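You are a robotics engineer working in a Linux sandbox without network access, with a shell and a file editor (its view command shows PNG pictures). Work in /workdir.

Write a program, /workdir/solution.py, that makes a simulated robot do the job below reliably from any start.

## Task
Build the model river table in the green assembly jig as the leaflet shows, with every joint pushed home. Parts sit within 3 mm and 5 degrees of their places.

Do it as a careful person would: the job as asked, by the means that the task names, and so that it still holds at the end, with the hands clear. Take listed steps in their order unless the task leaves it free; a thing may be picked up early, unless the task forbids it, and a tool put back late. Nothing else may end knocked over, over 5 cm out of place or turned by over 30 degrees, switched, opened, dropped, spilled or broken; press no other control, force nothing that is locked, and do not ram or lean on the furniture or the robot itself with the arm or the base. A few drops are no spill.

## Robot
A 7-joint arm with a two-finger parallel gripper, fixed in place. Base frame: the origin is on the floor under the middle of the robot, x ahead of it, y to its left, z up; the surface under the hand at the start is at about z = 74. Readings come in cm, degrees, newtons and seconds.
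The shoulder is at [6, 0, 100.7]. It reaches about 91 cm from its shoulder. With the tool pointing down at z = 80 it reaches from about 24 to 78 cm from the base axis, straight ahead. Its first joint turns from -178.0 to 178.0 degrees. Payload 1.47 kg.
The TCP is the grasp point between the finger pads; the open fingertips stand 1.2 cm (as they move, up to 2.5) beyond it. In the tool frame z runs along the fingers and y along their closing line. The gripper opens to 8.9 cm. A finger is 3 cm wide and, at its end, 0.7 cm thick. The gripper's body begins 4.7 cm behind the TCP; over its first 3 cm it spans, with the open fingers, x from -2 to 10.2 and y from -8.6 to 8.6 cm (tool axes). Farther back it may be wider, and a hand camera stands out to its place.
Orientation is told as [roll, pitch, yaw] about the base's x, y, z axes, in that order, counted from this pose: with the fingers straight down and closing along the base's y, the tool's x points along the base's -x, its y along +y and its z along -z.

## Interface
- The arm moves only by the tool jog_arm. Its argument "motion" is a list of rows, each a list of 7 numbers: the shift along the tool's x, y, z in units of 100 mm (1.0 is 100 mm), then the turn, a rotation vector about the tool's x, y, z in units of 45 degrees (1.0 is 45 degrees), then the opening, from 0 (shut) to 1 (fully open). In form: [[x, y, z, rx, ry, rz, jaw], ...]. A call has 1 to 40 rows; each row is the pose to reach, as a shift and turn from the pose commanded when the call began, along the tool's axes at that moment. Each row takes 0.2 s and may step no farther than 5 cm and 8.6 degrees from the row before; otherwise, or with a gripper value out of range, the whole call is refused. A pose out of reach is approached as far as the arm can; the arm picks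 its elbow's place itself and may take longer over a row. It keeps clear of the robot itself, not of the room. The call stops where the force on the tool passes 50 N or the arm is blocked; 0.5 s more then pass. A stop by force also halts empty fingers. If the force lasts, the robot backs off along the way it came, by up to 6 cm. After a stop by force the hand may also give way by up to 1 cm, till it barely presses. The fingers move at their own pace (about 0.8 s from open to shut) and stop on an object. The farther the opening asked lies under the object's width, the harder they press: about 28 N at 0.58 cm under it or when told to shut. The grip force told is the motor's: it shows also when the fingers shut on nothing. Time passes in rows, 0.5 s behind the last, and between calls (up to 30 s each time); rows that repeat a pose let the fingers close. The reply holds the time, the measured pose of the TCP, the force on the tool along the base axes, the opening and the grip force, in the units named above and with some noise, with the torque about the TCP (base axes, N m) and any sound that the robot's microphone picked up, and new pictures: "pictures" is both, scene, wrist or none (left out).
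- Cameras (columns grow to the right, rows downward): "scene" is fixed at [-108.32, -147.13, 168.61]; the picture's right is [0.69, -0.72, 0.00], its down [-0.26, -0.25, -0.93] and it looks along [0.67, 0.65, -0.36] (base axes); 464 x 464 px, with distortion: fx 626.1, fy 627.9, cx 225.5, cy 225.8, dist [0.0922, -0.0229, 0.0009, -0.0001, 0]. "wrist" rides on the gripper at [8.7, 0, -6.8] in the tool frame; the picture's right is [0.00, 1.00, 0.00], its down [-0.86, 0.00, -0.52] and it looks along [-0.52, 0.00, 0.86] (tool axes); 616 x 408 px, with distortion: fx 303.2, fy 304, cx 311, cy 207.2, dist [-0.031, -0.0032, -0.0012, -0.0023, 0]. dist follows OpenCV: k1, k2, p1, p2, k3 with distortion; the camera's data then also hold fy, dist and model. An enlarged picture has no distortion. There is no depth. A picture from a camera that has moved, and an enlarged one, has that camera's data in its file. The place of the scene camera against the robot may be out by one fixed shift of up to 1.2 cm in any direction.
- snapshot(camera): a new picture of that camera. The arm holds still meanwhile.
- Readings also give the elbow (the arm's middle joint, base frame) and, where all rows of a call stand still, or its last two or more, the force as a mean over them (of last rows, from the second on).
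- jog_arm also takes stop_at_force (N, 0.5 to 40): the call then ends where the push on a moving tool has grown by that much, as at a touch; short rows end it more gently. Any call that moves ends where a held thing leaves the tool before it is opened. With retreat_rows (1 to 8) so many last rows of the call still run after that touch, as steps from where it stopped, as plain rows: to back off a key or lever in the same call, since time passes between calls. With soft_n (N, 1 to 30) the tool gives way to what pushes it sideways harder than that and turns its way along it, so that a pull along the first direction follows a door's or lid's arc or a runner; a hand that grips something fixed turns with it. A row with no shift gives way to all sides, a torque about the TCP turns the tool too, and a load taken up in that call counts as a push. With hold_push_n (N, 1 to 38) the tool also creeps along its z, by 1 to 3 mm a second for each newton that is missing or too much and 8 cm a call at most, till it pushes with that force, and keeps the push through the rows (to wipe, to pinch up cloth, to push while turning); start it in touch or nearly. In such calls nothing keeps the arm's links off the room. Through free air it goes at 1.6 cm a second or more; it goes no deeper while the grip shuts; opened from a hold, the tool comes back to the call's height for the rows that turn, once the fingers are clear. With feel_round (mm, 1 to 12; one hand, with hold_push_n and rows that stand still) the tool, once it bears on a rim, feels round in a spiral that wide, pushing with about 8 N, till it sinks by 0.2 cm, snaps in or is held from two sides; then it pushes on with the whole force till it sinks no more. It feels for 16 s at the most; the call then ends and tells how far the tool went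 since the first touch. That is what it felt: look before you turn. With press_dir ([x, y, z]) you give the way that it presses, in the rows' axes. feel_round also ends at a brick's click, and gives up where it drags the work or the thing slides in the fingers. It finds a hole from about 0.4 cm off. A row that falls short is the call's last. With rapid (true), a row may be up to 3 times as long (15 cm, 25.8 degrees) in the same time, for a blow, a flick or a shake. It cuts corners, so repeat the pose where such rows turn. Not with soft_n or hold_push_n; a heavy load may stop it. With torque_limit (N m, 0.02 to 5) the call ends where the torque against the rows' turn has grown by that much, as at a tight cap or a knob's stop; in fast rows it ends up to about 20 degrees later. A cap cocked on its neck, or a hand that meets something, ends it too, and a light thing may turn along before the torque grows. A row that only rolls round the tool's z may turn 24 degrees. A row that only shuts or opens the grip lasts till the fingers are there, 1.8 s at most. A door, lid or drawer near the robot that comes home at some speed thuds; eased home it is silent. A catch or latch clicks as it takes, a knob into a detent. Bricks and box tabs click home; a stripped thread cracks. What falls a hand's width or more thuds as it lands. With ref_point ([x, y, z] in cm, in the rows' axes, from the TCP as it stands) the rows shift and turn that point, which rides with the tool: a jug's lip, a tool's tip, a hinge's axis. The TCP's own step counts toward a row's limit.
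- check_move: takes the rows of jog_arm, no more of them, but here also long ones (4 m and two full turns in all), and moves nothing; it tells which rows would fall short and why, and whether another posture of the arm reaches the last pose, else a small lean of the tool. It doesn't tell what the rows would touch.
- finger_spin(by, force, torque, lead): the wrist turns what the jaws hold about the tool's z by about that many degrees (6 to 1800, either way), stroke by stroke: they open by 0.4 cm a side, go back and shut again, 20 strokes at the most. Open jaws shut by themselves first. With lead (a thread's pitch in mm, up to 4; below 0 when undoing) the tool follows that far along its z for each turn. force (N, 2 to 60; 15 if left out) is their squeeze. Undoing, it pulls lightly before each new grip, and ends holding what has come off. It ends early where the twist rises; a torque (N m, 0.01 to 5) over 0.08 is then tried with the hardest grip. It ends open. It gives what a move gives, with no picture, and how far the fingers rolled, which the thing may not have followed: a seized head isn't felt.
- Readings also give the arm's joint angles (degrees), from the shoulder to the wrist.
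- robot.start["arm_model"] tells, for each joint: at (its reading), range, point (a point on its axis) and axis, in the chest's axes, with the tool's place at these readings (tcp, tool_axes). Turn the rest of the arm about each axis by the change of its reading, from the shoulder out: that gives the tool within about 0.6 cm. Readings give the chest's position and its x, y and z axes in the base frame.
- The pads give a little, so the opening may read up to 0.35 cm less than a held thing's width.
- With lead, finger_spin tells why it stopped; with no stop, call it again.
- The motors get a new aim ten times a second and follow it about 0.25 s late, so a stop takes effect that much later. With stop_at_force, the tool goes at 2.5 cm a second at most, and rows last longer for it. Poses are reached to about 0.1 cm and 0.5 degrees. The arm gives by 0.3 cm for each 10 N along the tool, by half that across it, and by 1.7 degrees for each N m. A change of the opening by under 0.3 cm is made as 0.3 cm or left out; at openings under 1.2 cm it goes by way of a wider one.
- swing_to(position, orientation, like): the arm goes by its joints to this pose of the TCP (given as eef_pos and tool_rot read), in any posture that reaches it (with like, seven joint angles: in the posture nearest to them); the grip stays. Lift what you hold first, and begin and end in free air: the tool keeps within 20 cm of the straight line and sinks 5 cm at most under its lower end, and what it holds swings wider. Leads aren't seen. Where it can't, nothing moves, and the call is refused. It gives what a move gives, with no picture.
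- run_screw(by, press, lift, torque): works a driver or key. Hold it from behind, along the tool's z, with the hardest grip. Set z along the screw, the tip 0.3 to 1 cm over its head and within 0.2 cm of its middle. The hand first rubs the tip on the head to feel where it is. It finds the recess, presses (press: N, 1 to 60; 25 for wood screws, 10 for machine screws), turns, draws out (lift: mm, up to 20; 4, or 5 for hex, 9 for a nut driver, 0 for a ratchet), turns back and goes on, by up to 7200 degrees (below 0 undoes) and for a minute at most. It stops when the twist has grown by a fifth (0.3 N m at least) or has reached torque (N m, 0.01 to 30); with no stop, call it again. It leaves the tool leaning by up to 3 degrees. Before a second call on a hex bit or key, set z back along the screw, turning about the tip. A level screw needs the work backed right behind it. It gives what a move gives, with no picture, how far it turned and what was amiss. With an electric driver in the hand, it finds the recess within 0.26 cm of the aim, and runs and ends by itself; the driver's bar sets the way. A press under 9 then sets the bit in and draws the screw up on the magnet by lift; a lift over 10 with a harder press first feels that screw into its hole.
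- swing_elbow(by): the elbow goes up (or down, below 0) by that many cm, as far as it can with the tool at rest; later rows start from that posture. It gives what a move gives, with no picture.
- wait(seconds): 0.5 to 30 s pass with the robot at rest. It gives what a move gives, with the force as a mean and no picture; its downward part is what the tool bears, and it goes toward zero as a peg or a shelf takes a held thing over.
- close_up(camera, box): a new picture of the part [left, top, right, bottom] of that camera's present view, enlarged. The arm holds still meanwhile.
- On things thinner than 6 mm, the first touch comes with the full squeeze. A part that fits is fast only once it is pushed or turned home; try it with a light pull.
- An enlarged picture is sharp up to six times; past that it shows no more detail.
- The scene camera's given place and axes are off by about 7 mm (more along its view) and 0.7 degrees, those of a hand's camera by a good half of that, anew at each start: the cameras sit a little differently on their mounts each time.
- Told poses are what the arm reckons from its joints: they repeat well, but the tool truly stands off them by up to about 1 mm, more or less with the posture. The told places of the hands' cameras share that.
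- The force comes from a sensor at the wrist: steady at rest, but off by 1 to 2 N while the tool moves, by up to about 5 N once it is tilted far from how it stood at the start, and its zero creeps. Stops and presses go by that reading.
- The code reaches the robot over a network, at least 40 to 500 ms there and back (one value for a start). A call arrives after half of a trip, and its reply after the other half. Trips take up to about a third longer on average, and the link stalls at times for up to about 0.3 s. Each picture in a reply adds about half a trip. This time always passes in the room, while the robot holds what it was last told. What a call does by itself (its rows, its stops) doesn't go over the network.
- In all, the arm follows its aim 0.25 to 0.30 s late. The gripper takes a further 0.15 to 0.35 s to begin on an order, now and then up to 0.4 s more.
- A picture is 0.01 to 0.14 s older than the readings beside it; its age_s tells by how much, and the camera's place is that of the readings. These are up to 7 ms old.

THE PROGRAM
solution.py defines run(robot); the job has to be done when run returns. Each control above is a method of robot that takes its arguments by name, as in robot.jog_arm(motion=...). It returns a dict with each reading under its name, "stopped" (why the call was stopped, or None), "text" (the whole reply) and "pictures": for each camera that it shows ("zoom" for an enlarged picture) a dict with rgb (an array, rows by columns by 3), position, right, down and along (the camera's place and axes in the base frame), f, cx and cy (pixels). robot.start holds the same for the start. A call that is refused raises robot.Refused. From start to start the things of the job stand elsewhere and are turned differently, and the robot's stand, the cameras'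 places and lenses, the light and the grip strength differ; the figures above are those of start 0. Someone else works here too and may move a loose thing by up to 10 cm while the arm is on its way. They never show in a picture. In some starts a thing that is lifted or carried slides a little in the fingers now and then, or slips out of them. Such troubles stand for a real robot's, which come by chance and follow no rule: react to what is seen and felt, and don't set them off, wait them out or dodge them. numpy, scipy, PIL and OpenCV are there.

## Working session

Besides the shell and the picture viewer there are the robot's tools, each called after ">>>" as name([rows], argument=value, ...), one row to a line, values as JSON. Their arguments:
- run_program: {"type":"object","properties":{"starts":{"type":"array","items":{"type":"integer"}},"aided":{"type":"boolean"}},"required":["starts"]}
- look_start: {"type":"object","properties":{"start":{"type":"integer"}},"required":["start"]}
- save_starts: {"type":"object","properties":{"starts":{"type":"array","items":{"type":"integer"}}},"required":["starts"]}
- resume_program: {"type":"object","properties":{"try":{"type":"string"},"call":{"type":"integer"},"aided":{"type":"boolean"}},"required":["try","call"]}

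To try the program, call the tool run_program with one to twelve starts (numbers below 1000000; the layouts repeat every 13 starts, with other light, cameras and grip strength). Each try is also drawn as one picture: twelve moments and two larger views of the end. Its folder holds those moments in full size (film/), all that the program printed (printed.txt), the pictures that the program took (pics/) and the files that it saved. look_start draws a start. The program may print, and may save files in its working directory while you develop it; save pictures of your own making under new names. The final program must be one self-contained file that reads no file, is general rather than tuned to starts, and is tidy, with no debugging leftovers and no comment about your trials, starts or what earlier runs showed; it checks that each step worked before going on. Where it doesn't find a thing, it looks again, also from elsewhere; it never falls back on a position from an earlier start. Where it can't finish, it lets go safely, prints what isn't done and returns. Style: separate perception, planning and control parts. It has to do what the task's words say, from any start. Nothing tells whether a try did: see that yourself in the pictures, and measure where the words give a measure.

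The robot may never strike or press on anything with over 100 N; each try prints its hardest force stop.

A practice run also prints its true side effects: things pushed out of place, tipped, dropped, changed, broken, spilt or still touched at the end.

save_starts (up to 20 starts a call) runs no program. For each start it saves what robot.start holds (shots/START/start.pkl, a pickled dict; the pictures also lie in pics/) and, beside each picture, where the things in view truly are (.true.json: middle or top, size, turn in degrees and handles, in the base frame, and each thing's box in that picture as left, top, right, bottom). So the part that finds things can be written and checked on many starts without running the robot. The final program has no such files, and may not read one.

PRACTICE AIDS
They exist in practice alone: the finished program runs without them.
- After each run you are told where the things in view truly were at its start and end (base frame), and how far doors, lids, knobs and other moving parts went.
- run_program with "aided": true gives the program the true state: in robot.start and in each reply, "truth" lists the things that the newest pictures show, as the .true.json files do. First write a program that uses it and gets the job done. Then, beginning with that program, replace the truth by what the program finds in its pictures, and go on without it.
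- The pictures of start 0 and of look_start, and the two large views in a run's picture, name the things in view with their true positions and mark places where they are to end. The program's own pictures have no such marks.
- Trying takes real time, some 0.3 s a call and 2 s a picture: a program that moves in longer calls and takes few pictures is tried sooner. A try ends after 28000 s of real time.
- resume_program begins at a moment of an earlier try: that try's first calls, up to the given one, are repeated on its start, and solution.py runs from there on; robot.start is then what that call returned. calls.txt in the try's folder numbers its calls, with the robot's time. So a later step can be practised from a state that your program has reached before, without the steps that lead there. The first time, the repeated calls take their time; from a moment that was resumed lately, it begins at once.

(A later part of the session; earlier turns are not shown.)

```bash
cd /workdir; cat src/30_locate.py src/40_kinematics.py
```

```text
# Leeways: how far a pose may be off along and about x, y and z; for a held part in the tool's axes.
ON_BENCH = (1.0, 1.0, 0.08, 0.1, 0.1, 6.0)
UNCALIBRATED = (1.0, 1.0, 0.3, 0.3, 0.3, 5.0)
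IN_SLOT = (0.5, 0.5, 0.05, 2.0, 2.0, 3.0)
IN_PLACE = (0.15, 0.15, 0.15, 1.5, 1.5, 1.5)
ASKEW = (0.5, 0.5, 0.5, 5.0, 5.0, 4.0)
FIRM_IN_HAND = (0.06, 0.06, 0.04, 0.3, 0.2, 1.0)
SUNK_IN_HAND = (0.06, 0.06, 0.6, 0.3, 0.2, 1.0)
LOOSE_IN_HAND = (0.5, 0.1, 0.5, 0.5, 5.0, 1.5)
ANYHOW = (0.7, 0.7, 0.7, 12.0, 12.0, 12.0)


@dataclass(eq=False)
class Thing:
    kind: Kind
    pose: np.ndarray
    step: "Step" = None         # once it is fitted: its step of the leaflet,
    seat: np.ndarray = None     # and the pose that the leaflet gives it
    lost: bool = False          # it has left the pose and has to be looked for
    moves: int = 0              # how often it has been put somewhere else on the bench
    misses: tuple = ()          # the fingertips' poses at which the hand failed to take it

    @property
    def boxes(self):
        return self.kind.shape.boxes.at(self.pose)

    @property
    def middle(self):
        return carry(self.pose, self.kind.shape.centre)


def occluding(others, thing):
    """The shapes and poses of those near enough to hide some of the thing."""
    return [(other.kind.shape, other.pose) for other in others if other is not thing and other.boxes.gap_to(thing.boxes, 12) < 12]


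def refit(thing, shots, others, leeway, reach, about=None, guess=None):
    """Fits a thing first in the wide pictures, then in the enlarged ones."""
    shape, occluders, guess = thing.kind.shape, occluding(others, thing), thing.pose if guess is None else guess
    wide, enlarged = ([shot for shot in shots if shot.enlarged is which] for which in (False, True))
    rough = fit_pose(shape, guess, wide, leeway, reach, occluders, about)
    fine = fit_pose(shape, guess, enlarged, leeway, 0.2, occluders, about, rough.pose)
    return fine if fine.seen > 0.3 * rough.seen else rough


def clearly_better(fit, other):
    return other.support < 0.8 * fit.support or other.weakest < 0.65 * fit.weakest or (fit.sound and not other.sound)


def fit_held(thing, tool, shots, others, least, likely):
    """A held part's pose: where it was in the fingers, unless the pictures show that it has sunk or swung.

    A right pose should have the support `least`; failing that, the `likely` poses are tried too.
    """
    about = invert(thing.pose) @ tool
    best = refit(thing, shots, others, FIRM_IN_HAND, 0.2, about)
    if thing.kind is WEDGE and best.support > least and best.weakest > 0.42:
        return best             # seen from one side only, so small a part would also fit a little nearer, on its bevels
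    for leeway, reach in ((SUNK_IN_HAND, 0.8), (LOOSE_IN_HAND, 0.2), (LOOSE_IN_HAND, 0.6)):
        fit = refit(thing, shots, others, leeway, reach, about, best.pose)
        best = fit if clearly_better(fit, best) else best
    if best.support < max(least, 0.55) or not best.sound:
        guesses = [tool @ shift(z=sunk) @ turn(y=swung) @ invert(about)
                   for sunk in (0, 0.7, 1.4, 2.1) for swung in (0, -5, 5, -11, 11, -20, 20, -30, 30)]
        fits = [refit(thing, shots, others, LOOSE_IN_HAND, 0.6, about, guess) for guess in guesses + likely]
        fit = max(fits, key=lambda fit: fit.support + fit.weakest)
        best = fit if clearly_better(fit, best) else best
    return best


def fit_in_place(thing, shots, others):
    """A fitted part's pose: where it was left, unless the pictures show it higher up or askew."""
    best = refit(thing, shots, others, IN_PLACE, 0.5)
    if best.support > 0.75:
        return best
    guesses = [shift(z=height) @ thing.seat for height in np.arange(0, thing.step.entry + 0.5, 0.6)]
    fit = best_first([refit(thing, shots, others, ASKEW, 0.7, guess=guess) for guess in guesses])[0]
    return fit if clearly_better(fit, best) and fit.support * fit.seen > 0.8 * best.support * best.seen else best


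def on_bench(kind, attitude, point):
    """The pose in which a thing has this attitude and rests on the bench with its middle over the point."""
    corners, middle = carry(attitude, kind.shape.vertices), carry(attitude, kind.shape.centre)
    return shift(*(point[:2] - middle[:2]), BENCH - corners[:, 2].min()) @ attitude


def squared(kind, pose, distance, angle):
    """The pose flat on the bench that lies within this distance and angle of the given one, or None."""
    up = max(-kind.shape.bases @ pose[:3, :3].T, key=lambda normal: normal[2])
    tilt, middle = np.degrees(np.arccos(min(1.0, up[2]))), carry(pose, kind.shape.centre)
    flat = on_bench(kind, turn(*unit(np.cross(up, (0, 0, 1))) * tilt) @ pose, middle)
    return flat if tilt < angle and abs(carry(flat, kind.shape.centre)[2] - middle[2]) < distance else None


def fit_flat(thing, pose, shots, others, reach):
    """Fits a thing that rests on the bench, on the same face as in the pose."""
    return refit(thing, shots, others, ON_BENCH, reach, invert(pose) @ shift(*carry(pose, thing.kind.shape.centre)), pose)


def fit_loose(thing, shots, others):
    """A loose thing's pose, near the one it was last seen in."""
    flat = squared(thing.kind, thing.pose, 0.45, max(2.5, 40 / thing.kind.shape.size.max()))
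    if flat is not None:
        best = fit_flat(thing, flat, shots, others, 0.9)
    else:
        best = refit(thing, shots, others, IN_SLOT if thing.kind in (LEG, WEDGE) and thing.pose[2, 2] > 0.99 else IN_PLACE, 0.9)
    if best.sound and best.support > 0.7:
        return best
    fit = refit(thing, shots, others, ASKEW, 0.9)
    return fit if clearly_better(fit, best) else best


def alike(kind, first, second, distance, angle):
    middle = shift(*kind.shape.centre)
    return any(np.less(difference(first @ middle, second @ turn(z=half) @ middle), (distance, angle)).all() for half in (0, 180)[:1 + kind.symmetric])


def fit_anyhow(thing, poses, places, shots, others):
    """Fits of a part from the poses, and from each of the different good places as it is and laid flat; the best first."""
    kind, flats, askew = thing.kind, [], []
    for score, pose in places:
        if score > 0.7 * places[0][0]:
            for guesses, guess in ((flats, squared(kind, pose, 1.0, 40)), (askew, pose)):
                if guess is not None and not any(alike(kind, guess, other, 1.0, 18) for other in guesses):
                    guesses.append(guess)
    fits = [fit_loose(Thing(kind, pose), shots, others) for pose in poses]
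    fits += [fit_flat(Thing(kind, guess), guess, shots, others, 0.9) for guess in flats[:8]]
    fits += [refit(Thing(kind, guess), shots, others, ANYHOW, 0.9) for guess in askew[:20]]
    return best_first([fit for fit in fits if carry(fit.pose, kind.shape.vertices)[:, 2].min() > BENCH - 0.3])


def best_first(fits):
    """Fits by their support; one that hides most of the part behind other things proves little."""
    most = max((fit.seen for fit in fits), default=0.0)
    return sorted(fits, key=lambda fit: -fit.support * min(fit.seen, 0.4 * most))


def identify(plan, wanted, known, calibrated):
    """Finds up to the wanted number of each kind on the bench, apart from the known things."""
    leeway, least, candidates = (ON_BENCH, 0.52, []) if calibrated else (UNCALIBRATED, 0.3, [])
    for kind, count in wanted.items():
        for score, pose in plan.matches(kind, known, 3 * count + 6 * (kind.material == "cherry")):
            shots = nearest_shots(plan.shots, pose[:3, 3], 3)
            fit = max((fit_pose(kind.shape, guess, shots, leeway, 0.9) for guess in turned_about(kind, pose)), key=lambda fit: fit.support)
            level = shift(*fit.pose[:2, 3], pose[2, 3]) @ turn(z=heading(fit.pose[:3, 0]))
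            candidates.append((score * fit.support, fit, Thing(kind, level)))
    found = []
    for merit, fit, thing in sorted(candidates, key=lambda candidate: -candidate[0]):
        missing = wanted[thing.kind] - sum(other.kind is thing.kind for other in found)
        free = all(thing.boxes.gap_to(other.boxes) > -0.7 for other in known + found)
        if merit > 0.15 and fit.support > least and missing and free:
            log("identified", thing.kind.name, thing.middle, merit, fit.support, fit.weakest)
            found.append(thing)
    return found


def turned_about(kind, pose):
    """The pose and, for a thing whose ends differ, the one with the ends swapped."""
    middle = shift(*kind.shape.centre)
    return [pose] if kind.symmetric else [pose, pose @ middle @ turn(z=180) @ invert(middle)]


def find_leaflet(plan, jig):
    """The leaflet stands behind the jig; its lower edge is where white paper meets the bench."""
    layer = plan.layer("paper", BENCH)
    half, best = int(26 / plan.CELL), (0.0, None)
    behind = carry(invert(jig), np.dstack([plan.grid, np.zeros(layer.shape)]))
    allowed = (behind[..., 1] > 6) & (behind[..., 1] < 35) & (np.abs(behind[..., 0]) < 30)
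    for angle in heading(jig[:3, 0]) + np.arange(-30, 31, 2):
        def patch(*corners):
            mask = plan.outline([carry(turn(z=angle), box_corners(*corners))], half)
            return mask / mask.sum()
        kernel = (patch((-21, 0, 0), (21, 1.5, 0)) - 0.8 * patch((-21, -2, 0), (21, -0.3, 0))
                  - 0.1 * (patch((-24, 0, 0), (-21.5, 1.5, 0)) + patch((21.5, 0, 0), (24, 1.5, 0))))
        score = cv2.filter2D(layer, -1, kernel) * allowed
        cell = np.unravel_index(score.argmax(), score.shape)
        if score[cell] > best[0]:
            best = (score[cell], shift(*plan.grid[cell], BENCH) @ turn(z=angle))
    return [Thing(LEAFLET, best[1])] if best[0] > 0.2 else []


def find_clutter(plan, things):
    """Small boxes over whatever is neither bare bench nor one of the things."""
    grid = plan.grid[::4, ::4]
    points = np.c_[grid.reshape(-1, 2), np.full(grid[..., 0].size, BENCH)]
    known = Boxes.joined(thing.boxes for thing in things).grown(1.0)
    bare, looks = np.zeros(len(points)), np.zeros(len(points))
    for shot in plan.shots:
        seen = shot.sees(points)
        seen[seen] = ~known.hide(shot.eye, points[seen])
        bare[seen] += sample(likeness(shot, "bench", plan.tint), shot.project(points[seen])[0])
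        looks[seen] += 1
    odd = ndimage.binary_opening((bare < 0.3 * looks).reshape(grid.shape[:2]), np.ones((2, 2)))
    return Boxes.spanning([[point - (0.6, 0.6, 0), point + (0.6, 0.6, 2)] for point in points[odd.ravel()]])


HOLDER_SLOTS = [(LEG, -7.5, 90), (LEG, -2.5, 90), (WEDGE, 2.8, 0), (WEDGE, 7.2, 0)]


def slotted(holder):
    return [Thing(kind, holder.pose @ shift(x, 0, 0.8) @ turn(z=angle)) for kind, x, angle in HOLDER_SLOTS]


def holder_contents(shots, holder, tint):
    """The legs and wedges that stand in the slotted block; the red wedges tell its two ends apart."""
    def redness(pose):
        tops = carry(pose, [(x, 0, z) for kind, x, _ in HOLDER_SLOTS if kind is WEDGE for z in (3.0, 4.0, 5.0)])
        return sum(sample(likeness(shot, "padauk", tint), shot.project(tops)[0][None]).sum()
                   for shot in nearest_shots(shots, holder.middle, 3))
    holder.pose = max(holder.pose, holder.pose @ turn(z=180), key=redness)
    return slotted(holder)


def screw_cross(shot, expected, tint):
    """The pixel at the middle of the cross in the screw head near the expected point, or None."""
    pixel, depth = shot.project(expected)
    radius = 0.35 * shot.focal[0] / depth
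    colours = shot.colours()
    metal = ndimage.binary_fill_holes(colours[..., 0] - tint[0] > -0.05)
    labels, _ = ndimage.label(ndimage.binary_opening(metal, iterations=max(1, int(0.15 * radius))))
    areas = np.bincount(labels.ravel()) / (np.pi * radius ** 2)
    heads = [labels == label for label in np.nonzero((areas > 0.4) & (areas < 1.8))[0] if label]
    heads = [head for head in heads if np.linalg.norm(ndimage.center_of_mass(head)[::-1] - pixel) < 4 * radius]
    if len(heads) != 1:
        return None
    brush = cv2.getStructuringElement(cv2.MORPH_ELLIPSE, (int(0.6 * radius) | 1,) * 2)
    grooves = cv2.morphologyEx(colours[..., 2], cv2.MORPH_BLACKHAT, brush)
    grooves *= ndimage.binary_erosion(heads[0], iterations=max(1, int(0.15 * radius)))
    if grooves.max() < 0.3:
        return None
    return np.array(ndimage.center_of_mass(np.clip((grooves / grooves.max() - 0.3) / 0.3, 0, 1))[::-1])


def calibrate(views, jig):
    """The error of the camera's mount and the jig's pose; each view is a list of (shot, screw, pixel) sightings.

    The told pose of each view is allowed a small error of its own.
    """
    def misses(unknowns):
        mount_error, screws = pose_of(unknowns[0]), carry(jig @ pose_of(unknowns[1]), JIG_SCREWS)
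        errors = []
        for view, slip in zip(views, unknowns[2:]):
            for shot, screw, pixel in view:
                local = carry(invert(shot.tool @ pose_of(slip) @ invert(shot.tool) @ shot.told @ mount_error), screws[screw])
                errors.append(local[:2] - local[2] * (pixel - shot.middle) / shot.focal)
        return np.array(errors)
    leeway = np.array([(0.4,) * 6, (2, 2, 0.15, 0.1, 0.1, 5)] + [(0.025, 0.025, 0.025, 0.03, 0.03, 0.03)] * len(views))
    scaled = np.zeros(leeway.size)
    for scale in (20, 3):
        scaled = least_squares(lambda x: np.r_[misses(x.reshape(-1, 6) * leeway).ravel() / 0.007, x], scaled, loss="cauchy", f_scale=scale).x
    unknowns = scaled.reshape(-1, 6) * leeway
    log("slips", unknowns[2:].std(0) * 10)
    return pose_of(unknowns[0]), jig @ pose_of(unknowns[1]), np.linalg.norm(misses(unknowns), axis=1)


# ======================================================================================
# Planning
# ======================================================================================

class Kinematics:
    """The arm's joints, with the elbow kept straight above the line to the hand."""
    STRAIGHTEST_ELBOW = 36

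    def __init__(self, start):
        model = start["arm_model"]
        chest = make_pose(start["chest position"], np.transpose(start["chest axes"]))
        self.reference, self.limits = np.array(model["at"]), np.array(model["range"])
        self.points, self.axes = carry(chest, model["point"]), unit(np.array(model["axis"]) @ chest[:3, :3].T)
        self.tool = chest @ make_pose(model["tcp"], np.transpose(model["tool_axes"]))
        self.shoulder = self.points[1]
        self.wrist = carry(invert(self.tool), self.points[5])
        self.stretch = np.linalg.norm(np.diff(self.points[[1, 3, 5]], axis=0), axis=1).sum()

    def forward(self, joints):
        """The tool's pose, and a point on and the direction of each joint's axis."""
        rotation, offset, points, axes = np.eye(3), np.zeros(3), [], []
        for point, axis, angle in zip(self.points, self.axes, np.radians(joints - self.reference)):
            points.append(rotation @ point + offset)
            axes.append(rotation @ axis)
            rotation = rotation @ cv2.Rodrigues(axis * angle)[0]
            offset = points[-1] - rotation @ point
        return make_pose(offset, rotation) @ self.tool, np.array(points), np.array(axes)

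    def polar(self, pose):
        """Distance from and direction about the shoulder's upright axis."""
        out = pose[:2, 3] - self.shoulder[:2]
        return np.linalg.norm(out), heading(out)

    def posture(self, pose):
        """Joint angles that reach the pose with room to spare at each joint, or None."""
        if np.linalg.norm(carry(pose, (0, 0, self.wrist[2])) - self.shoulder) > self.stretch + np.linalg.norm(self.wrist[:2]):
            return None
        azimuth = self.polar(pose)[1]
        joints = np.array([azimuth, 10, 0, 100, 0, 70, wrap(azimuth + 90 - heading(-pose[:3, 1]))])
        for _ in range(40):
            reached, points, axes = self.forward(joints)
            error = np.r_[(pose[:3, 3] - reached[:3, 3]) / 30, cv2.Rodrigues(pose[:3, :3] @ reached[:3, :3].T)[0].ravel()]
            if np.linalg.norm(error) < 5e-4:
                joints[6] = wrap(joints[6])
                spare = np.array([5, 5, 5, 5, 5, 5, 15])
                inside = (joints > self.limits[:, 0] + spare) & (joints < self.limits[:, 1] - spare)
                return joints if inside.all() and joints[3] > self.STRAIGHTEST_ELBOW else None
            jacobian = np.r_[np.cross(axes, reached[:3, 3] - points).T / 30, axes.T]
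            jacobian[:, 2] = 0
            step = jacobian.T @ np.linalg.solve(jacobian @ jacobian.T + 1e-4 * np.eye(6), error)
            joints = joints + np.degrees(step) * min(1, 0.4 / np.abs(step).max())
        return None

    def forearm(self, joints):
        _, points, axes = self.forward(joints)
        elbow, wrist = points[3], points[5]
        along = unit(wrist - elbow)
        side = unit(np.cross(along, np.cross(axes[3], along)))
        return Boxes((elbow + wrist) / 2, np.c_[along, side, np.cross(along, side)],
                     (np.linalg.norm(wrist - elbow) / 2 + 5, 6.5, 6))
```

```bash
cd /workdir; sed -n 1,330p src/45_plan.py
```

```text
@dataclass(frozen=True, eq=False)
class Step:
    """One part's place in the jig's frame: x to the right, y away from the robot."""
    kind: Kind
    seat: np.ndarray
    support: Kind               # what it is joined to
    joints: list                # where, in its own frame
    pads: list                  # points of its top on which it can be pressed home
    entry: float                # the height over its seat at which it meets its support
    overtravel: float = 0.2     # how far it is sent past its seat, to push it home
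    push: float = 8.0           # with this force at the most
    spread: float = 0.0         # how far outward it is drawn once it is down, to leave the wedges something to pull in

    @property
    def hover(self):
        """The height over its seat to which the part is carried."""
        return self.entry + (3.0 if self.kind is LEG else 2.0)


def leaflet_steps():
    def pair(kind, seat, *rest, **more):
        return [Step(kind, turn(z=half) @ seat, *rest, **more) for half in (0, 180)]

    def across(height):
        return shift(TRESTLE, 0, height) @ turn(z=90)

    def ends(x, z=0.0, y=0.0):
        return [(-x, y, z), (x, y, z)]
    return (pair(FOOT, across(0.0), JIG, ends(6), ends(3.2, 2.6), 0.6)
            + [Step(RAIL, shift(z=0.5), FOOT, ends(TRESTLE, 0.7), ends(TRESTLE, 2.05), 2.1)]
            + pair(LEG, across(1.25), FOOT, ends(2.1, 1.35), ends(2.1, 11.38), 1.35, spread=0.22)
            + [Step(STRETCHER, shift(-0.01, 0, 5.55), LEG, ends(TRESTLE), ends(5.5, 2.2), 7.05, spread=0.07)]
            + pair(WEDGE, shift(10.6, 0, 4.75) @ turn(y=3.4), STRETCHER, ends(0.5), [(0, 0, 5.2)], 3.0, overtravel=-0.18, push=4.0)
            + pair(BEARER, across(11.1), LEG, ends(2.1), ends(2.1, 1.6), 1.5, spread=0.06)
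            + pair(WALNUT, shift(0, DOWEL, 12.7), BEARER, ends(TRESTLE), ends(TRESTLE, 1.6, -2.4), 1.6, overtravel=0.05, push=4.0)
            + [Step(RIVER, shift(z=12.7), WALNUT, ends(10, y=2.5) + ends(10, y=-2.5), ends(TRESTLE, 1.6), 1.6, overtravel=0.0)])


class World:
    """What is known of the things on the bench."""
    lean = 0.0                  # of the trestle about the jig's x; one walnut half alone tips it in its feet

    def __init__(self):
        self.steps = leaflet_steps()
        self.things = []
        self.jig = None
        self.room = Boxes.spanning([[(-200, -200, 0), (200, 200, BENCH - 0.15)]])
        self.clutter = Boxes.spanning([])
        self.area = None        # the outline within which the bench is known to be
        self.back = None        # how far behind the jig's middle it is known to go on

    def parts(self):
        return [thing for thing in self.things if any(step.kind is thing.kind for step in self.steps)]

    def loose(self, kind):
        return [thing for thing in self.things if thing.kind is kind and thing.seat is None]

    def fitted(self, *kinds):
        """The fitted parts, or those of these kinds, in the leaflet's order."""
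        return [thing for step in self.steps for thing in self.things if thing.step is step and thing.kind in (kinds or [thing.kind])]

    def open_steps(self):
        return [step for step in self.steps if all(thing.step is not step for thing in self.things)]

    def others(self, *left_out):
        return [thing for thing in self.things if thing not in left_out and not thing.lost]

    def obstacles(self, *left_out):
        return Boxes.joined([self.room] + [thing.boxes.grown(0.5 * (thing.kind is LEAFLET)) for thing in self.others(*left_out)])

    def without(self, things):
        world = copy.copy(self)
        world.things = [thing for thing in self.things if thing not in things]
        return world

    def next_step(self):
        """The leaflet's next step; of the legs, the farther goes in first, so that none is carried over the other."""
        steps = self.open_steps()
        legs = [step for step in steps if step.kind is LEG and steps[0].kind is LEG]
        return max(legs, key=lambda step: np.linalg.norm(self.seats(step)[0][:3, 3] - self.loose(LEG)[0].middle), default=steps[0])

    def last_step(self, kind):
        return [step for step in self.open_steps() if step.kind is kind][-1]

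    def before_fitting(self, thing):
        """The world as it will be if this part is the last of its kind to be fitted."""
        world, steps = self.without([]), self.open_steps()
        for step in steps[:steps.index(self.last_step(thing.kind))]:
            part, seat = next(other for other in world.loose(step.kind) if other is not thing), self.seats(step)[0]
            world.things[world.things.index(part)] = Thing(step.kind, seat, step, seat)
        return world

    def put(self, thing, pose):
        """A lost thing has been found; what stood in the slotted block has gone along with it."""
        if thing.kind is HOLDER:
            ends = [on_bench(HOLDER, turn(z=heading(pose[:3, 0]) + half), carry(pose, HOLDER.shape.centre)) for half in (0, 180)]
            pose = min(ends, key=lambda end: difference(thing.pose, end)[1])
            for part in self.loose(LEG) + self.loose(WEDGE):
                if part.boxes.gap_to(thing.boxes) < -0.5:
                    part.pose, part.lost = pose @ invert(thing.pose) @ part.pose, False
        thing.pose, thing.lost = pose, False

    def loosen(self, thing):
        """A fitted part has left its seat: it is loose again, and so are the parts that went on after it."""
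        fitted = self.fitted()
        for other in fitted[fitted.index(thing):]:
            if other is thing or other.kind is not thing.kind:
                other.step = other.seat = None

    def find_seated(self):
        """A loose part that already sits in the seat of a step that is due, with that step and seat."""
        steps = self.open_steps()
        for step in (step for step in steps if step.kind is steps[0].kind):
            for thing, seat in itertools.product(self.loose(step.kind), self.seats(step)):
                if is_home(Thing(thing.kind, thing.pose, step, seat)):
                    return thing, step, seat
        return None

    def blocking(self, step):
        """The loose parts that lie where the step's part is to go."""
        seated = step.kind.shape.boxes.at(self.seats(step)[0])
        return [thing for thing in self.parts() if thing.seat is None and thing.boxes.gap_to(seated) < 0]

    def likely_poses(self, thing):
        """Where a lost thing was last, and the empty slots and seats into which it may have dropped."""
        poses = [thing.pose] + [self.seats(step)[0] for step in self.open_steps() if step.kind is thing.kind]
        poses += [part.pose for holder in self.loose(HOLDER) for part in slotted(holder) if part.kind is thing.kind]
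        return [pose for pose in poses if not any(other.kind is thing.kind and alike(thing.kind, pose, other.pose, 1.0, 18) for other in self.others(thing))]

    def set_bounds(self):
        """The bench is there between the things; behind the last of them may be a wall."""
        corners = np.concatenate([thing.boxes.corners() for thing in self.others()])
        self.area = ConvexHull(corners[:, :2]).equations
        self.back = carry(invert(self.jig.pose), corners)[:, 1].max() + 2
        self.room = Boxes.joined([self.room, Boxes.spanning([[(-200, self.back, -1), (200, self.back + 50, 150)]]).at(self.jig.pose)])

    def on_bench(self, points, margin=0.0):
        return (points[..., :2] @ self.area[:, :2].T + self.area[:, 2] < margin).all(-1)

    def worth_searching(self, points):
        """Where a lost thing may be: not far from the others, before the wall, and high up only near the jig."""
        local = carry(invert(self.jig.pose), points)
        high = (local[..., 2] > 11) & (np.linalg.norm(local[..., :2], axis=-1) > 20)
        return self.on_bench(points, 11) & (local[..., 1] < self.back) & ~high

    def frame(self, step):
        """The jig's frame, tipped with the trestle if the step's part goes along with that."""
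        pivot = shift(0, -np.sign(self.lean), 1)
        return self.jig.pose @ pivot @ turn(x=0 if step.kind in (FOOT, RAIL) else self.lean) @ invert(pivot)

    def set_lean(self, lean):
        frames = [(thing, self.frame(thing.step)) for thing in self.fitted()]
        self.lean = lean
        for thing, before in frames:
            change = self.frame(thing.step) @ invert(before)
            thing.pose, thing.seat = change @ thing.pose, change @ thing.seat

    def seats(self, step):
        """The poses in which the step's part sits right."""
        return [self.frame(step) @ step.seat @ turn(z=half) for half in (0, 180)[:1 + step.kind.symmetric]]

    def displaced(self, kind, points):
        """Where these points of the drawing are, on the nearest fitted things of that kind."""
        fitted = [thing for thing in self.things if thing.kind is kind and thing.seat is not None]
        nearest = [min(fitted, key=lambda thing: np.linalg.norm(thing.middle - point)) for point in points]
        return np.array([carry(thing.pose @ invert(thing.seat), point) for thing, point in zip(nearest, points)])

    def outward(self, step):
        """The direction from the jig's middle to the end at which the step's part goes."""
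        return self.jig.pose[:3, 0] * np.sign(step.seat[0, 3])

    def target(self, step, seat, height=0.0):
        """The pose this high over the seat, shifted and turned on the level to suit where the supports are."""
        lift = shift(*self.frame(step)[:3, 2] * height)
        drawn = carry(lift @ self.frame(step) @ step.seat, step.joints)
        actual = self.displaced(step.support, drawn)
        if step.kind is WEDGE:
            actual += np.outer((self.displaced(LEG, drawn) - actual) @ self.outward(step), self.outward(step))
        a, b = (points[:, :2] - points[:, :2].mean(0) for points in (drawn, actual))
        angle = heading([(a * b).sum(), (a[:, 0] * b[:, 1] - a[:, 1] * b[:, 0]).sum()])
        return shift(*actual.mean(0)[:2]) @ turn(z=angle) @ shift(*-drawn.mean(0)[:2]) @ lift @ seat

    def way_in(self, step, seat, lowest):
        """The part's poses from over its joint down to the height `lowest`."""
        return [self.target(step, seat, height) for height in (step.entry + 1.0, step.entry + 0.35, lowest)]


def misfit(thing):
    """How far a fitted part is from its seat: sideways at its middle, in height at its highest joint, and in angle."""
    joints = carry(thing.pose, thing.step.joints) - carry(thing.seat, thing.step.joints)
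    return (np.linalg.norm((thing.middle - carry(thing.seat, thing.kind.shape.centre))[:2]), joints[:, 2].max(),
            difference(thing.seat, thing.pose)[1])


def is_home(thing):
    """Whether a part is all the way down in its joint; the joint then holds it sideways more closely than the pictures measure."""
    distance, height, angle = misfit(thing)
    return distance < 0.55 and -0.8 < height < 0.25 and angle < 5


def shows_home(fit, thing):
    return fit.sound and is_home(Thing(thing.kind, fit.pose, thing.step, thing.seat))


def stands_proud(thing):
    """Whether a fitted part is in its joint, but not all the way down."""
    _, height, angle = misfit(thing)
    return 0.15 < height < thing.step.entry - 0.2 and angle < 12


def is_missing(fit):
    """Whether the pictures had a good view of a part's place and did not show it there."""
    return fit.seen > 8 and fit.support < 0.35


class Grip(NamedTuple):
    cost: float
    tool: np.ndarray                    # the tool's pose in the part's frame
    width: float
    settling: np.ndarray = np.eye(4)    # how the part moves, in its own frame, as the fingers shut

    @property
    def shut(self):
        """The tool's pose in the part's frame once the part has settled."""
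        return invert(self.settling) @ self.tool


def pinch(x, y, tip, width, yaw, lean=0.0):
    """The tool's pose with the fingers about (x, y), their lowest corner at the height `tip`."""
    raised = tip + 1.55 * abs(np.sin(np.radians(lean)))
    return shift(x, y, raised) @ turn(z=yaw) @ turn(y=lean) @ FINGERS_DOWN @ shift(z=-fingertip(width))


def bite(kind, tool, width):
    """How far a part reaches in between the pads, on the side where that is less; the tool's pose is in its frame."""
    points = carry(invert(tool), kind.shape.points)
    points = points[np.abs(points[:, 0]) < 1.5]
    return fingertip(width) - max(points[side * points[:, 1] > width / 2 - 0.5, 2].min(initial=9) for side in (-1, 1))


def walnut_span(x):
    """The middle and the width of a walnut half between the fingers at x."""
    width = 2.2 + DOWEL - 0.05 - RIVER_BANK(x + np.linspace(-1.5, 1.5, 7)).min()
    return 2.2 - width / 2, width


LEANS = (0, -8, 8, -15, 15, -22, 22)


def grips(kind):
    """The ways to hold a part for fitting it, the best first. At yaw 0 the camera is towards -x."""
    found = []

    def add(places, tips, width, yaws, leans=(0,), y=0.0, cost=0):
        for (i, x), (j, tip), yaw, lean in itertools.product(enumerate(places), enumerate(tips), yaws, leans):
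            along = x * np.sign(np.cos(np.radians(yaw))) if kind.symmetric else x
            found.append(Grip(cost + i + j + abs(lean) / 5, pinch(along, y, tip, width, yaw, lean), width))
    if kind is FOOT:
        add((0, -2, 2), (0.4, 1.1), 2.6, (0, 180), LEANS)
    elif kind is RAIL:
        add((-3.5, -2, 0, 2, 3.5), (0.5, 1.05), 1.6, (0, 180))
    elif kind is LEG:
        add((0,), (7.1, 8.0), 1.2, (0, 180), LEANS)
        add((0,), (9.98,), 5.6, (90, 270), (0, -8, 8, -14, 14), cost=8)
    elif kind is STRETCHER:
        add((-2.5, 0, 2.5), (0.6, 1.05), 2.4, (0, 180))
    elif kind is WEDGE:
        add((-1.05, 1.05), (3.6,), 0.7, (0, 180), (0, -8, 8, -15, 15))
    elif kind is BEARER:
        add((0, -2, 2), (0.25, 0.6), 2.6, (0, 180), LEANS)
    elif kind is WALNUT:
        for x, cost in ((2.8, 0), (-6.0, 2)):
            middle, width = walnut_span(x)
            add((x,), (0.25, 0.6), width, (180, 0), LEANS, y=middle, cost=cost)
    elif kind is RIVER:
        add((0,), (0.7, 1.03), 4.26, (11, 191))
    return sorted(found, key=lambda grip: grip.cost)


def release_height(step, tool, width):
    """How far over its seat a part has to be let go, because the fingers can't follow it."""
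    return 1.75 - (tool[2, 3] - fingertip(width)) if step.kind is RIVER else 0.0


class Handle(NamedTuple):
    """A box between two opposite faces of a part; the frame's y runs across them."""
    frame: np.ndarray
    size: tuple


def handles(kind):
    def bar(places, width, height, y=0.0):
        frames = [shift(x, y, height / 2) for x in places]
        return [handle for frame in frames for handle in (Handle(frame, (1.6, width, height)), Handle(frame @ turn(x=90), (1.6, height, width)))]
    if kind is FOOT:
        return bar((-2.2, 2.2), 2.6, 2.6) + [Handle(shift(x, 0, height / 2), (1.6, 2.6, height)) for x, height in ((0, 2.6), (-4.4, 2.2), (4.4, 2.2))]
    if kind is RAIL:
        return bar((0, -3.5, 3.5, -6.5, 6.5), 1.6, 2.05)
    if kind is STRETCHER:
        return bar((0, -3.5, 3.5, -7, 7), 2.4, 2.2)
    if kind is BEARER:
        return bar((0, -2.5, 2.5), 2.6, 1.6) + [Handle(shift(x, 0, 0.8), (1.6, 2.6, 1.6)) for x in (-5, 5)]
    if kind is WALNUT:
        return [handle for x in (2.8, -6, 6) for handle in bar((x,), walnut_span(x)[1], 1.6, walnut_span(x)[0])]
    if kind is RIVER:
        return [Handle(turn(z=11) @ frame, size) for frame, size in bar((0,), 4.26, 1.6)]
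    if kind is LEG:
        return ([Handle(shift(z=z) @ turn(z=90), (1.2, 5.6, 1.55)) for z in (10.6, 3.6, 2.0)]
                + [Handle(shift(x, 0, z) @ turn(z=90), (1.2, 1.4, 1.55)) for x in (-2.1, 2.1) for z in (10.6, 11.5, -0.3)]
                + [Handle(shift(x, 0, 8.8), (2.4, 1.2, 2.0)) for x in (-3.1, 3.1)] + [Handle(shift(z=2.8), (5.6, 1.2, 3.0))])
    return ([Handle(shift(z=z) @ turn(z=90), (0.7, 1 + 0.135 * z, 1.6)) for z in (3.9, 2.6, 0.9)]
            + [Handle(shift(z=3.9), (1.52, 0.7, 2.6)), Handle(shift(z=2.6) @ turn(x=90), (1.0, 5.2, 0.7))])


# The attitudes in which a part stands on the bench, each with the number of times that it has to be
# taken and tipped over by a quarter turn to get it upright. A long part goes by way of standing on end.
LONG_RESTS = [(0, turn()), (1, turn(y=90)), (1, turn(y=-90)), (2, turn(x=90)), (2, turn(x=-90)), (2, turn(x=180))]
TALL_RESTS = {kind: [(0, turn()), (1, turn(x=90)), (1, turn(x=-90)), (1, turn(y=90 - taper)), (1, turn(y=taper - 90))]
              for kind, taper in ((LEG, 11.8), (WEDGE, 3.85))}


def rests(kind, tool):
    """The rests in which a part can be set down, with the tool at this pose in its frame; the best first."""
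    return [(tips, attitude) for tips, attitude in TALL_RESTS.get(kind, LONG_RESTS) if attitude[2] @ tool[:, 2] < -0.6]


def clasps_from_above(kind, pose, askew):
    """Grips on the handles of a part in this pose, with the hand leaning and, if allowed, turned and rolled askew."""
    back, centre = invert(pose), carry(pose, kind.shape.centre)
    skews, rolls = ((0, -12, 12, -24, 24, -36, 36), (0, -8, 8, -16, 16)) if askew else ((0,), (0,))
```

```bash
cd /workdir; sed -n 331,660p src/45_plan.py
```

```text
    for handle in handles(kind):
        frame, width = pose @ handle.frame, handle.size[1]
        middle, across = frame[:3, 3], frame[:3, 1]
        if abs(across[2]) > 0.6:
            continue
        top = middle[2] + np.abs(frame[2, :3]) @ (handle.size[0], 0, handle.size[2]) / 2
        lever = np.linalg.norm(np.cross(middle - centre, across))
        for half, skew, roll in itertools.product((0, 180), skews, rolls):
            square = turn(z=heading(across) - 90) @ turn(x=np.degrees(np.arcsin(across[2]))) @ turn(z=half)
            closing = turn(z=skew) @ square @ turn(x=roll)
            settling = back @ shift(*middle) @ closing @ invert(square) @ shift(*-middle) @ pose
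            tops = top + square[2, 1] * np.array([-width, width]) / 2
            for lean in (0, -12, 12, -22, 22, -32, 32, -42, 42, -48, 48, -52, 52):
                attitude = closing @ turn(y=lean)
                reached = rests(kind, back @ square @ turn(y=lean) @ FINGERS_DOWN)
                corners = carry(attitude, [[(x, y * width / 2, 0) for x in (-1.55, 1.55)] for y in (-1, 1)])
                contact = carry(attitude, (np.clip(lean / 20, -1, 1), 0, 0))
                tool = shift(*(middle - contact)[:2], (tops - corners[..., 2].min(1)).min()) @ attitude @ FINGERS_DOWN @ shift(z=-fingertip(width))
                for rank, depth in enumerate((1.9, 1.3, 0.98, 0.75, 0.48) if reached else ()):
                    cost = 30 * reached[0][0] + abs(lean) / 15 + abs(skew) / 10 + abs(roll) / 5 + lever / 3 + rank
                    yield Grip(cost, back @ shift(z=-depth) @ tool, width, settling)


def clasps(thing, askew=True):
    """Ways to take a part only to move it: first those that get it nearest to upright, and of them the least askew."""
    found = list(clasps_from_above(thing.kind, thing.pose, askew))
    if thing.pose[2, 2] < 0.5 and thing.kind not in TALL_RESTS:
        found += [grip for grip in clasps_from_above(thing.kind, np.eye(4), False) if thing.pose[2] @ grip.tool[:, 2] < -0.6]
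    return sorted(found, key=lambda grip: grip.cost)


def has_failed(thing, grip):
    """Whether the fingers have two failures on record at much the same place, shutting the same way."""
    tip = thing.pose @ grip.tool @ shift(z=fingertip(grip.width))
    return 2 <= sum(np.linalg.norm(tip[:2, 3] - miss[:2, 3]) < 1.5 and tip[2, 3] > miss[2, 3] - 0.25 and abs(tip[:3, 1] @ miss[:3, 1]) > 0.9
                    for miss in thing.misses)


def load_boxes(kind, hold):
    """The room that a held part needs, in the tool's frame; a leg can sink far in the fingers without falling out."""
    load = kind.shape.boxes.at(hold)
    return Boxes.joined([load, load.at(shift(z=1.0))]) if kind is LEG else load


def lowest_point(boxes):
    return (boxes.centres[:, 2] - (np.abs(boxes.axes[:, 2]) * boxes.halves).sum(1)).min()


def view_pose(point, distance, yaw, pitch):
    """The tool's pose from which the camera has the point a little above the picture's middle."""
    attitude = turn(z=yaw) @ turn(y=pitch) @ FINGERS_DOWN
    seen = carry(attitude @ CAMERA_MOUNT, distance * unit(np.array([0, -0.08, 1])))
    return shift(*(point - seen)) @ attitude


def backed(tool, distance):
    return tool @ shift(z=-distance)


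class Planner:
    """Checks poses and ways for reach and for room."""
    LOW_THINGS = Boxes.spanning([[(-200, -200, 0), (200, 200, BENCH + 2.5)]])

    def __init__(self, kinematics, world):
        self.kinematics, self.world = kinematics, world

    def room(self, tool, gap, obstacles, load=None, joints=None):
        """The least gap between the obstacles and the arm with its load; below 0 if out of reach."""
        joints = self.kinematics.posture(tool) if joints is None else joints
        if joints is None:
            return -10.0
        carried = Boxes.joined([hand_boxes(gap)] + ([load] if load else []))
        return Boxes.joined([carried.at(tool), self.kinematics.forearm(joints)]).gap_to(obstacles)

    def opening(self, tool, width, obstacles, slacks, margin=0.08):
        """The widest opening with which the hand can come down to the pose, or leave it; or None."""
        if self.room(tool, width, obstacles) < margin:
            return None
        for slack in slacks:
            gap = min(FULL_GAP, width + 2 * slack)
            if all(self.room(backed(tool, back), gap, obstacles) > margin for back in (0, 2, 4)):
                return gap
        return None

    def raised(self, tool, height, inward=0.0):
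        """The pose at that height, drawn towards the shoulder as far as asked or as the reach needs."""
        radius, azimuth = self.kinematics.polar(tool)
        for pull in np.r_[inward + np.array([0, 1, 2, 4, 7, 11, 16]), -2, -4]:
            pose = turn(z=azimuth) @ shift(x=-min(pull, max(radius - 28, 0))) @ turn(z=-azimuth) @ tool
            pose[2, 3] = max(height, tool[2, 3])
            joints = self.kinematics.posture(pose)
            if joints is not None:
                return pose, joints
        return None

    def is_clear(self, start, end, gap, obstacles, load):
        """Whether the straight way keeps clear of the obstacles, or at least comes no nearer than its start."""
        margin = min(0.5, self.room(start, gap, obstacles, load) - 0.1)
        return all(self.room(pose, gap, obstacles, load) >= margin for pose in between(start, end, 1.0))

    def overhead(self, pose):
        """An easy pose high over the bench, in the same direction from the shoulder."""
        azimuth = self.kinematics.polar(pose)[1]
        return shift(*self.kinematics.shoulder[:2]) @ turn(z=azimuth) @ shift(42, 0, BENCH + 42) @ turn(z=180) @ FINGERS_DOWN

    def way_down(self, goal, gap, obstacles, load=None, step=3.0):
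        """A route to the goal from overhead, at the last along the fingers if need be; or None."""
        for pose in (backed(goal, distance) for distance in (0, 5, 10)):
            if self.is_clear(goal, pose, gap, obstacles, load) and (arch := self.arch(self.overhead(goal), pose, gap, obstacles, load, step)):
                return [self.overhead(goal)] + arch[0], arch[1] + between(pose, goal, 1.0)
        return None

    def route(self, start, goal, gap, obstacles, load=None, step=3.0):
        """Poses from the start to over the goal, and poses down to the goal; or None."""
        if direct := self.arch(start, goal, gap, obstacles, load, step):
            return direct
        forth = self.way_down(goal, gap, obstacles, load, step)
        back = forth and self.way_down(start, gap, obstacles, load, step)
        over = back and self.arch(back[0][0], forth[0][0], gap, obstacles, load, step)
        return over and ((back[0] + back[1])[::-1] + over[0] + over[1] + forth[0], forth[1])

    def arch(self, start, goal, gap, obstacles, load, step):
        """A route straight up, across as low as there is room for, and straight down; a load is kept from the bench's edge."""
        lowest, underneath = min(start[2, 3], goal[2, 3]), Boxes.joined([obstacles, self.LOW_THINGS])
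        shapes = itertools.product((0, 2, 4, 7, 10, 14, 19, 25, 32, 40), (0, 8, 18))
        for rise, inward in sorted(shapes, key=lambda shape: shape[0] + 2 * shape[1] * bool(load)):
            first, second = (self.raised(pose, lowest + rise, inward) for pose in (start, goal))
            if first is None or second is None:
                continue
            across = self.sweep(first[1], second[1], step)
            if (all(self.room(pose, gap, underneath, load, joints) >= 1.5 for pose, joints in across[::-1])
                    and self.is_clear(start, first[0], gap, obstacles, load) and self.is_clear(goal, second[0], gap, obstacles, load)):
                return (between(start, first[0], step) + [pose for pose, _ in across[1:-1]] + [second[0]],
                        between(second[0], goal, step))
        return None

    def sweep(self, first, second, step):
        """Poses and joints on the even way between two postures, no step longer than asked."""
        count = int(np.abs(second - first).max() / 7) + 2
        while True:
            postures = np.linspace(first, second, count)
            poses = [self.kinematics.forward(joints)[0] for joints in postures]
            longest = np.max([np.divide(difference(a, b), (step, 7.5)) for a, b in zip(poses, poses[1:])])
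            if longest <= 1:
                return list(zip(poses, postures))
            count = int(count * longest) + 1

    def viewpoint(self, point, distance, pitch, facing):
        """A view pose with room, looking as nearly as can be along the heading `facing`; or None."""
        obstacles = self.world.obstacles()
        for farther, offset in itertools.product((1, 1.3), (0, 20, -20, 45, -45, 70, -70)):
            pose = view_pose(point, distance * farther, facing + offset, pitch)
            if self.room(pose, FULL_GAP, obstacles) > 1.5:
                return pose
        return None

    def best_views(self, thing, count):
        """View poses from different sides, from which most of a part's edges can be seen."""
        shape, obstacles, views = thing.kind.shape, self.world.obstacles(), []
        points, occluders = carry(thing.pose, shape.points[::3]), [(shape, thing.pose)] + occluding(self.world.others(), thing)
        for facing, pitch in itertools.product(range(0, 360, 20), (5, -12, -27, -42)):
            poses = (view_pose(thing.middle, distance + 0.4 * shape.size.max(), facing, pitch) for distance in (15, 21))
            pose = next((pose for pose in poses if self.room(pose, FULL_GAP, obstacles) > 1.5), None)
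            if pose is not None:
                views.append((in_sight((pose @ CAMERA_MOUNT)[:3, 3], points, occluders).sum(), facing, pose))
        chosen = {}
        for _, facing, pose in sorted(views, key=lambda view: -view[0]):
            if len(chosen) < count and all(abs(wrap(facing - other)) > 55 for other in chosen):
                chosen[facing] = pose
        return list(chosen.values())

    def views_round(self, point, count):
        """View poses from well apart round a point, as steep as the reach allows; in the order in which the wrist turns."""
        obstacles, azimuth, chosen = self.world.obstacles(), self.kinematics.polar(shift(*point))[1], []
        for distance, pitch, facing in itertools.product((35, 25, 48), (22, -5, -20, -33), range(90, 450, 15)):
            pose = view_pose(point, distance, azimuth + facing, pitch)
            apart = [difference(pose @ CAMERA_MOUNT, other @ CAMERA_MOUNT)[0] > distance / 2 - 1 for other in chosen]
            if len(chosen) < count and all(apart) and self.room(pose, FULL_GAP, obstacles) > 1.5:
                chosen.append(pose)
        return sorted(chosen, key=lambda pose: self.kinematics.posture(pose)[6])

    def can_fetch(self, thing, grip, opening, obstacles):
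        """Whether the hand can come down to this grip, and then lift the part and carry it off."""
        tool, load = thing.pose @ grip.tool, load_boxes(thing.kind, invert(grip.shut))
        lifted = shift(z=2.0) @ tool
        return (self.is_clear(tool, lifted, grip.width, obstacles, load) and self.way_down(lifted, grip.width, obstacles, load)
                and self.way_down(backed(tool, 4), opening, Boxes.joined([obstacles, thing.boxes])))

    def choose_grip(self, thing, step):
        """A grip, its opening, and the seat, that leave room both where the part lies and where it goes."""
        obstacles = self.world.obstacles(thing)
        for grip in grips(thing.kind):
            tool = thing.pose @ grip.tool
            opening = tool[2, 2] < -0.6 and not has_failed(thing, grip) and self.opening(tool, grip.width, obstacles, (0.8, 0.5, 0.25))
            seats = [seat for seat in self.world.seats(step) if opening and self.can_fit(step, seat, grip.tool, grip.width, obstacles)]
            if seats and self.can_fetch(thing, grip, opening, obstacles):
                return grip, opening, min(seats, key=lambda seat: abs(self.kinematics.posture(seat @ grip.tool)[6]))
        return None

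    def can_fit(self, step, seat, tool, width, obstacles, margin=0.08):
        """Whether a part can be taken down to just over its seat and let go, with the tool at this pose in the part's frame."""
        last = shift(z=release_height(step, tool, width) + 0.2) @ seat @ tool
        return (self.opening(last, width, obstacles, (0.3,), margin) is not None
                and self.room(shift(z=step.hover) @ seat @ tool, width, obstacles) > margin)

    def choose_clasp(self, thing, choices=None):
        """A grip and its opening by which a part can be lifted and taken away."""
        shape, obstacles = thing.kind.shape, self.world.obstacles(thing)
        neighbours = Boxes.joined(other.boxes for other in self.world.others(thing))
        least, floor = min(0.3, thing.boxes.gap_to(neighbours) - 0.01), min(BENCH, carry(thing.pose, shape.vertices)[:, 2].min())
        dead_ends = []
        for grip in clasps(thing) if choices is None else choices:
            tool, hand, load = thing.pose @ grip.tool, hand_boxes(grip.width), shape.boxes.at(invert(grip.shut))
            rest = on_bench(thing.kind, rests(thing.kind, grip.shut)[0][1], thing.middle)
            if (has_failed(thing, grip) or min(lowest_point(hand.at(tool)) - floor, lowest_point(hand.at(rest @ grip.shut)) - BENCH) < 0.2
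                    or hand.at(tool).gap_to(obstacles) < 0.2 or hand_boxes(grip.width + 0.6).gap_to(load) < 0.03
                    or load.at(tool).gap_to(neighbours) < least or bite(thing.kind, grip.shut, grip.width) < 0.35
                    or self.room(tool, grip.width, obstacles) < 0.2):
                continue
            free = [gap for gap in np.arange(grip.width, FULL_GAP, 0.2) if hand_boxes(gap).at(tool).gap_to(thing.boxes) > 0.05]
            opening = free and self.opening(tool, free[0], obstacles, (0.6, 0.3))
            if opening and all(difference(tool, other)[1] > 9 for other in dead_ends):
                if self.can_fetch(thing, grip, opening, obstacles):
                    return grip, opening
                dead_ends.append(tool)
        return None

    def can_take(self, thing):
        return bool(self.choose_grip(thing, self.world.last_step(thing.kind)) or self.choose_clasp(thing))

    def within(self, world):
        return Planner(self.kinematics, world)

    def hemmed_in(self):
        """A part beside the jig that can be moved now, but could not be taken for its step once the table has grown."""
        world = self.world
        for thing in world.parts():
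            if thing.seat is None and thing.moves < 2 and thing.boxes.gap_to(world.jig.boxes, 10) < 10:
                later = self.within(world.before_fitting(thing))
                if not later.choose_grip(thing, world.last_step(thing.kind)) and self.choose_clasp(thing):
                    return thing
        return None

    def in_the_way(self, thing):
        """A loose part that can be moved and that, alone or with others nearer, keeps the hand from this one."""
        near = sorted((other for other in self.world.parts() if other.seat is None and other is not thing),
                      key=lambda other: other.boxes.gap_to(thing.boxes, 30))[:5]
        for count in range(1, len(near) + 1):
            if self.within(self.world.without(near[:count])).can_take(thing):
                return next((other for other in near[:count][::-1] if self.choose_clasp(other)), None)
        return None

    def free_spots(self, thing, attitude, away_from):
        """Poses on the bench with room all round for a part in this attitude; the nearest first."""
        world, shoulder = self.world, self.kinematics.shoulder[:2]
        around = Boxes.joined([world.clutter] + [other.boxes for other in world.others(thing)] + [other.boxes.grown(20) for other in away_from])
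        grid = np.array(list(itertools.product(np.arange(-65, 66, 2.5), repeat=2))) + shoulder
        radii = np.linalg.norm(grid - shoulder, axis=1)
        grid = grid[world.on_bench(grid) & (radii > 30) & (radii < 64)]
        grid = grid[np.argsort(np.linalg.norm(grid - thing.middle[:2], axis=1))]
        change = thing.pose @ invert(attitude)
        nearest = heading([change[0, 0] + change[1, 1], change[1, 0] - change[0, 1]])
        tall = np.ptp(carry(attitude, thing.kind.shape.vertices)[:, 2]) > 4
        for margin, point in itertools.product((10, 6, 3, 1.5)[0 if tall else 2:], grid):
            if Boxes.spanning([[(*point, BENCH), (*point, BENCH + 1)]]).gap_to(around, margin) >= margin:
                for angle in (0, 30, -30, 60, -60, 90, -90, 135, -135, 180):
                    pose = on_bench(thing.kind, turn(z=nearest + angle) @ attitude, point)
                    boxes = thing.kind.shape.boxes.at(pose)
                    if world.on_bench(boxes.corners()).all() and boxes.gap_to(around, margin) >= margin:
                        yield pose

    def choose_spot(self, thing, hold, width, away_from=()):
        """A free place for the held part, where it can be taken for its step, or else be tipped further towards upright."""
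        kind, world, held = thing.kind, self.world, Grip(0, invert(hold), width)
        obstacles = world.obstacles(thing)
        now, later = self.within(world.without([thing])), self.within(world.before_fitting(thing).without([thing]))
        for tips, attitude in rests(kind, held.tool):
            lying = Thing(kind, on_bench(kind, attitude, thing.middle))
            if lowest_point(hand_boxes(width).at(lying.pose @ held.tool)) < BENCH + 0.1:
                continue
            onward = [grip for grip in clasps(lying, askew=False) if rests(kind, grip.shut)[0][0] < tips]
            for placed in (Thing(kind, pose) for pose in self.free_spots(thing, attitude, away_from)):
                opening = self.opening(placed.pose @ held.tool, width, obstacles, (0.9,))
                if (opening and (now.choose_clasp(placed, onward) if tips else later.choose_grip(placed, world.last_step(kind)))
                        and self.can_fetch(placed, held, opening, obstacles)):
                    return placed.pose
        return None

    def ways_out(self, thing):
        """Level shifts that give a loose part clearly more room and meet nothing on the way; the best first."""
        neighbours, found = Boxes.joined(other.boxes for other in self.world.others(thing)), []
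        now = thing.boxes.gap_to(neighbours, 4)
        for angle in range(0, 360, 6):
            for length in range(1, 31):
                way = shift(*turn(z=angle)[:3, 0] * length)
                boxes = thing.boxes.at(way)
                room = boxes.gap_to(neighbours, 4)
                if room < min(now - 0.15, 0.2):
                    break
                if room > max(now, 0) + 0.7 and self.world.on_bench(boxes.corners(), 2).all():
                    found.append((room - 0.08 * length, way))
        return [way for _, way in sorted(found, key=lambda entry: -entry[0])]

    def choose_drag(self, thing):
        """The pose in which the shut fingers touch the top of a loose part, and the shift that draws it clear; or None."""
        obstacles, tops = self.world.obstacles(thing), []
        for handle in handles(thing.kind):
            over = (thing.pose @ handle.frame)[:3, 3] + (0, 0, 40)
            tops.append(over - (0, 0, thing.boxes.first_hit(over, np.array([[0, 0, -1.0]]))[0]))
        tops = sorted((top for top in tops if top[2] > BENCH), key=lambda top: np.linalg.norm((top - thing.middle)[:2]))
        tools = [shift(*top) @ pinch(0, 0, 0, 0, yaw, lean) for lean in (0, -15, 15, -30, 30) for top in tops[:4] for yaw in range(0, 360, 30)]
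        tools = [tool for tool in tools if self.room(tool, 0, obstacles) > 0.2]
        for way, tool in itertools.product(self.ways_out(thing)[:40], tools):
            if (all(self.room(pose, 0, obstacles) > 0.2 for pose in between(tool, way @ tool, 1.5)[::-1])
                    and all(self.way_down(shift(z=1.5) @ end, 0, obstacles) for end in (tool, way @ tool))):
                return tool, way
        return None

    def choose_press(self, thing, point):
        """The pose in which the shut fingers touch a fitted part at this point of its top; or None."""
        obstacles, base = self.world.obstacles(thing), heading(thing.pose[:3, 0])
        for offset, lean, yaw in itertools.product((0, -0.6, 0.6, -1.2, 1.2, -1.7, 1.7), (0, -6, 6), (0, 180, 90, 270)):
            tool = shift(*point) @ turn(z=base + yaw) @ pinch(offset, 0, 0, 0, 0, lean)
            if all(self.room(shift(z=height) @ tool, 0, obstacles) > 0.03 for height in (0.1, 1.5, 3, 5)):
                return tool
        return None
```

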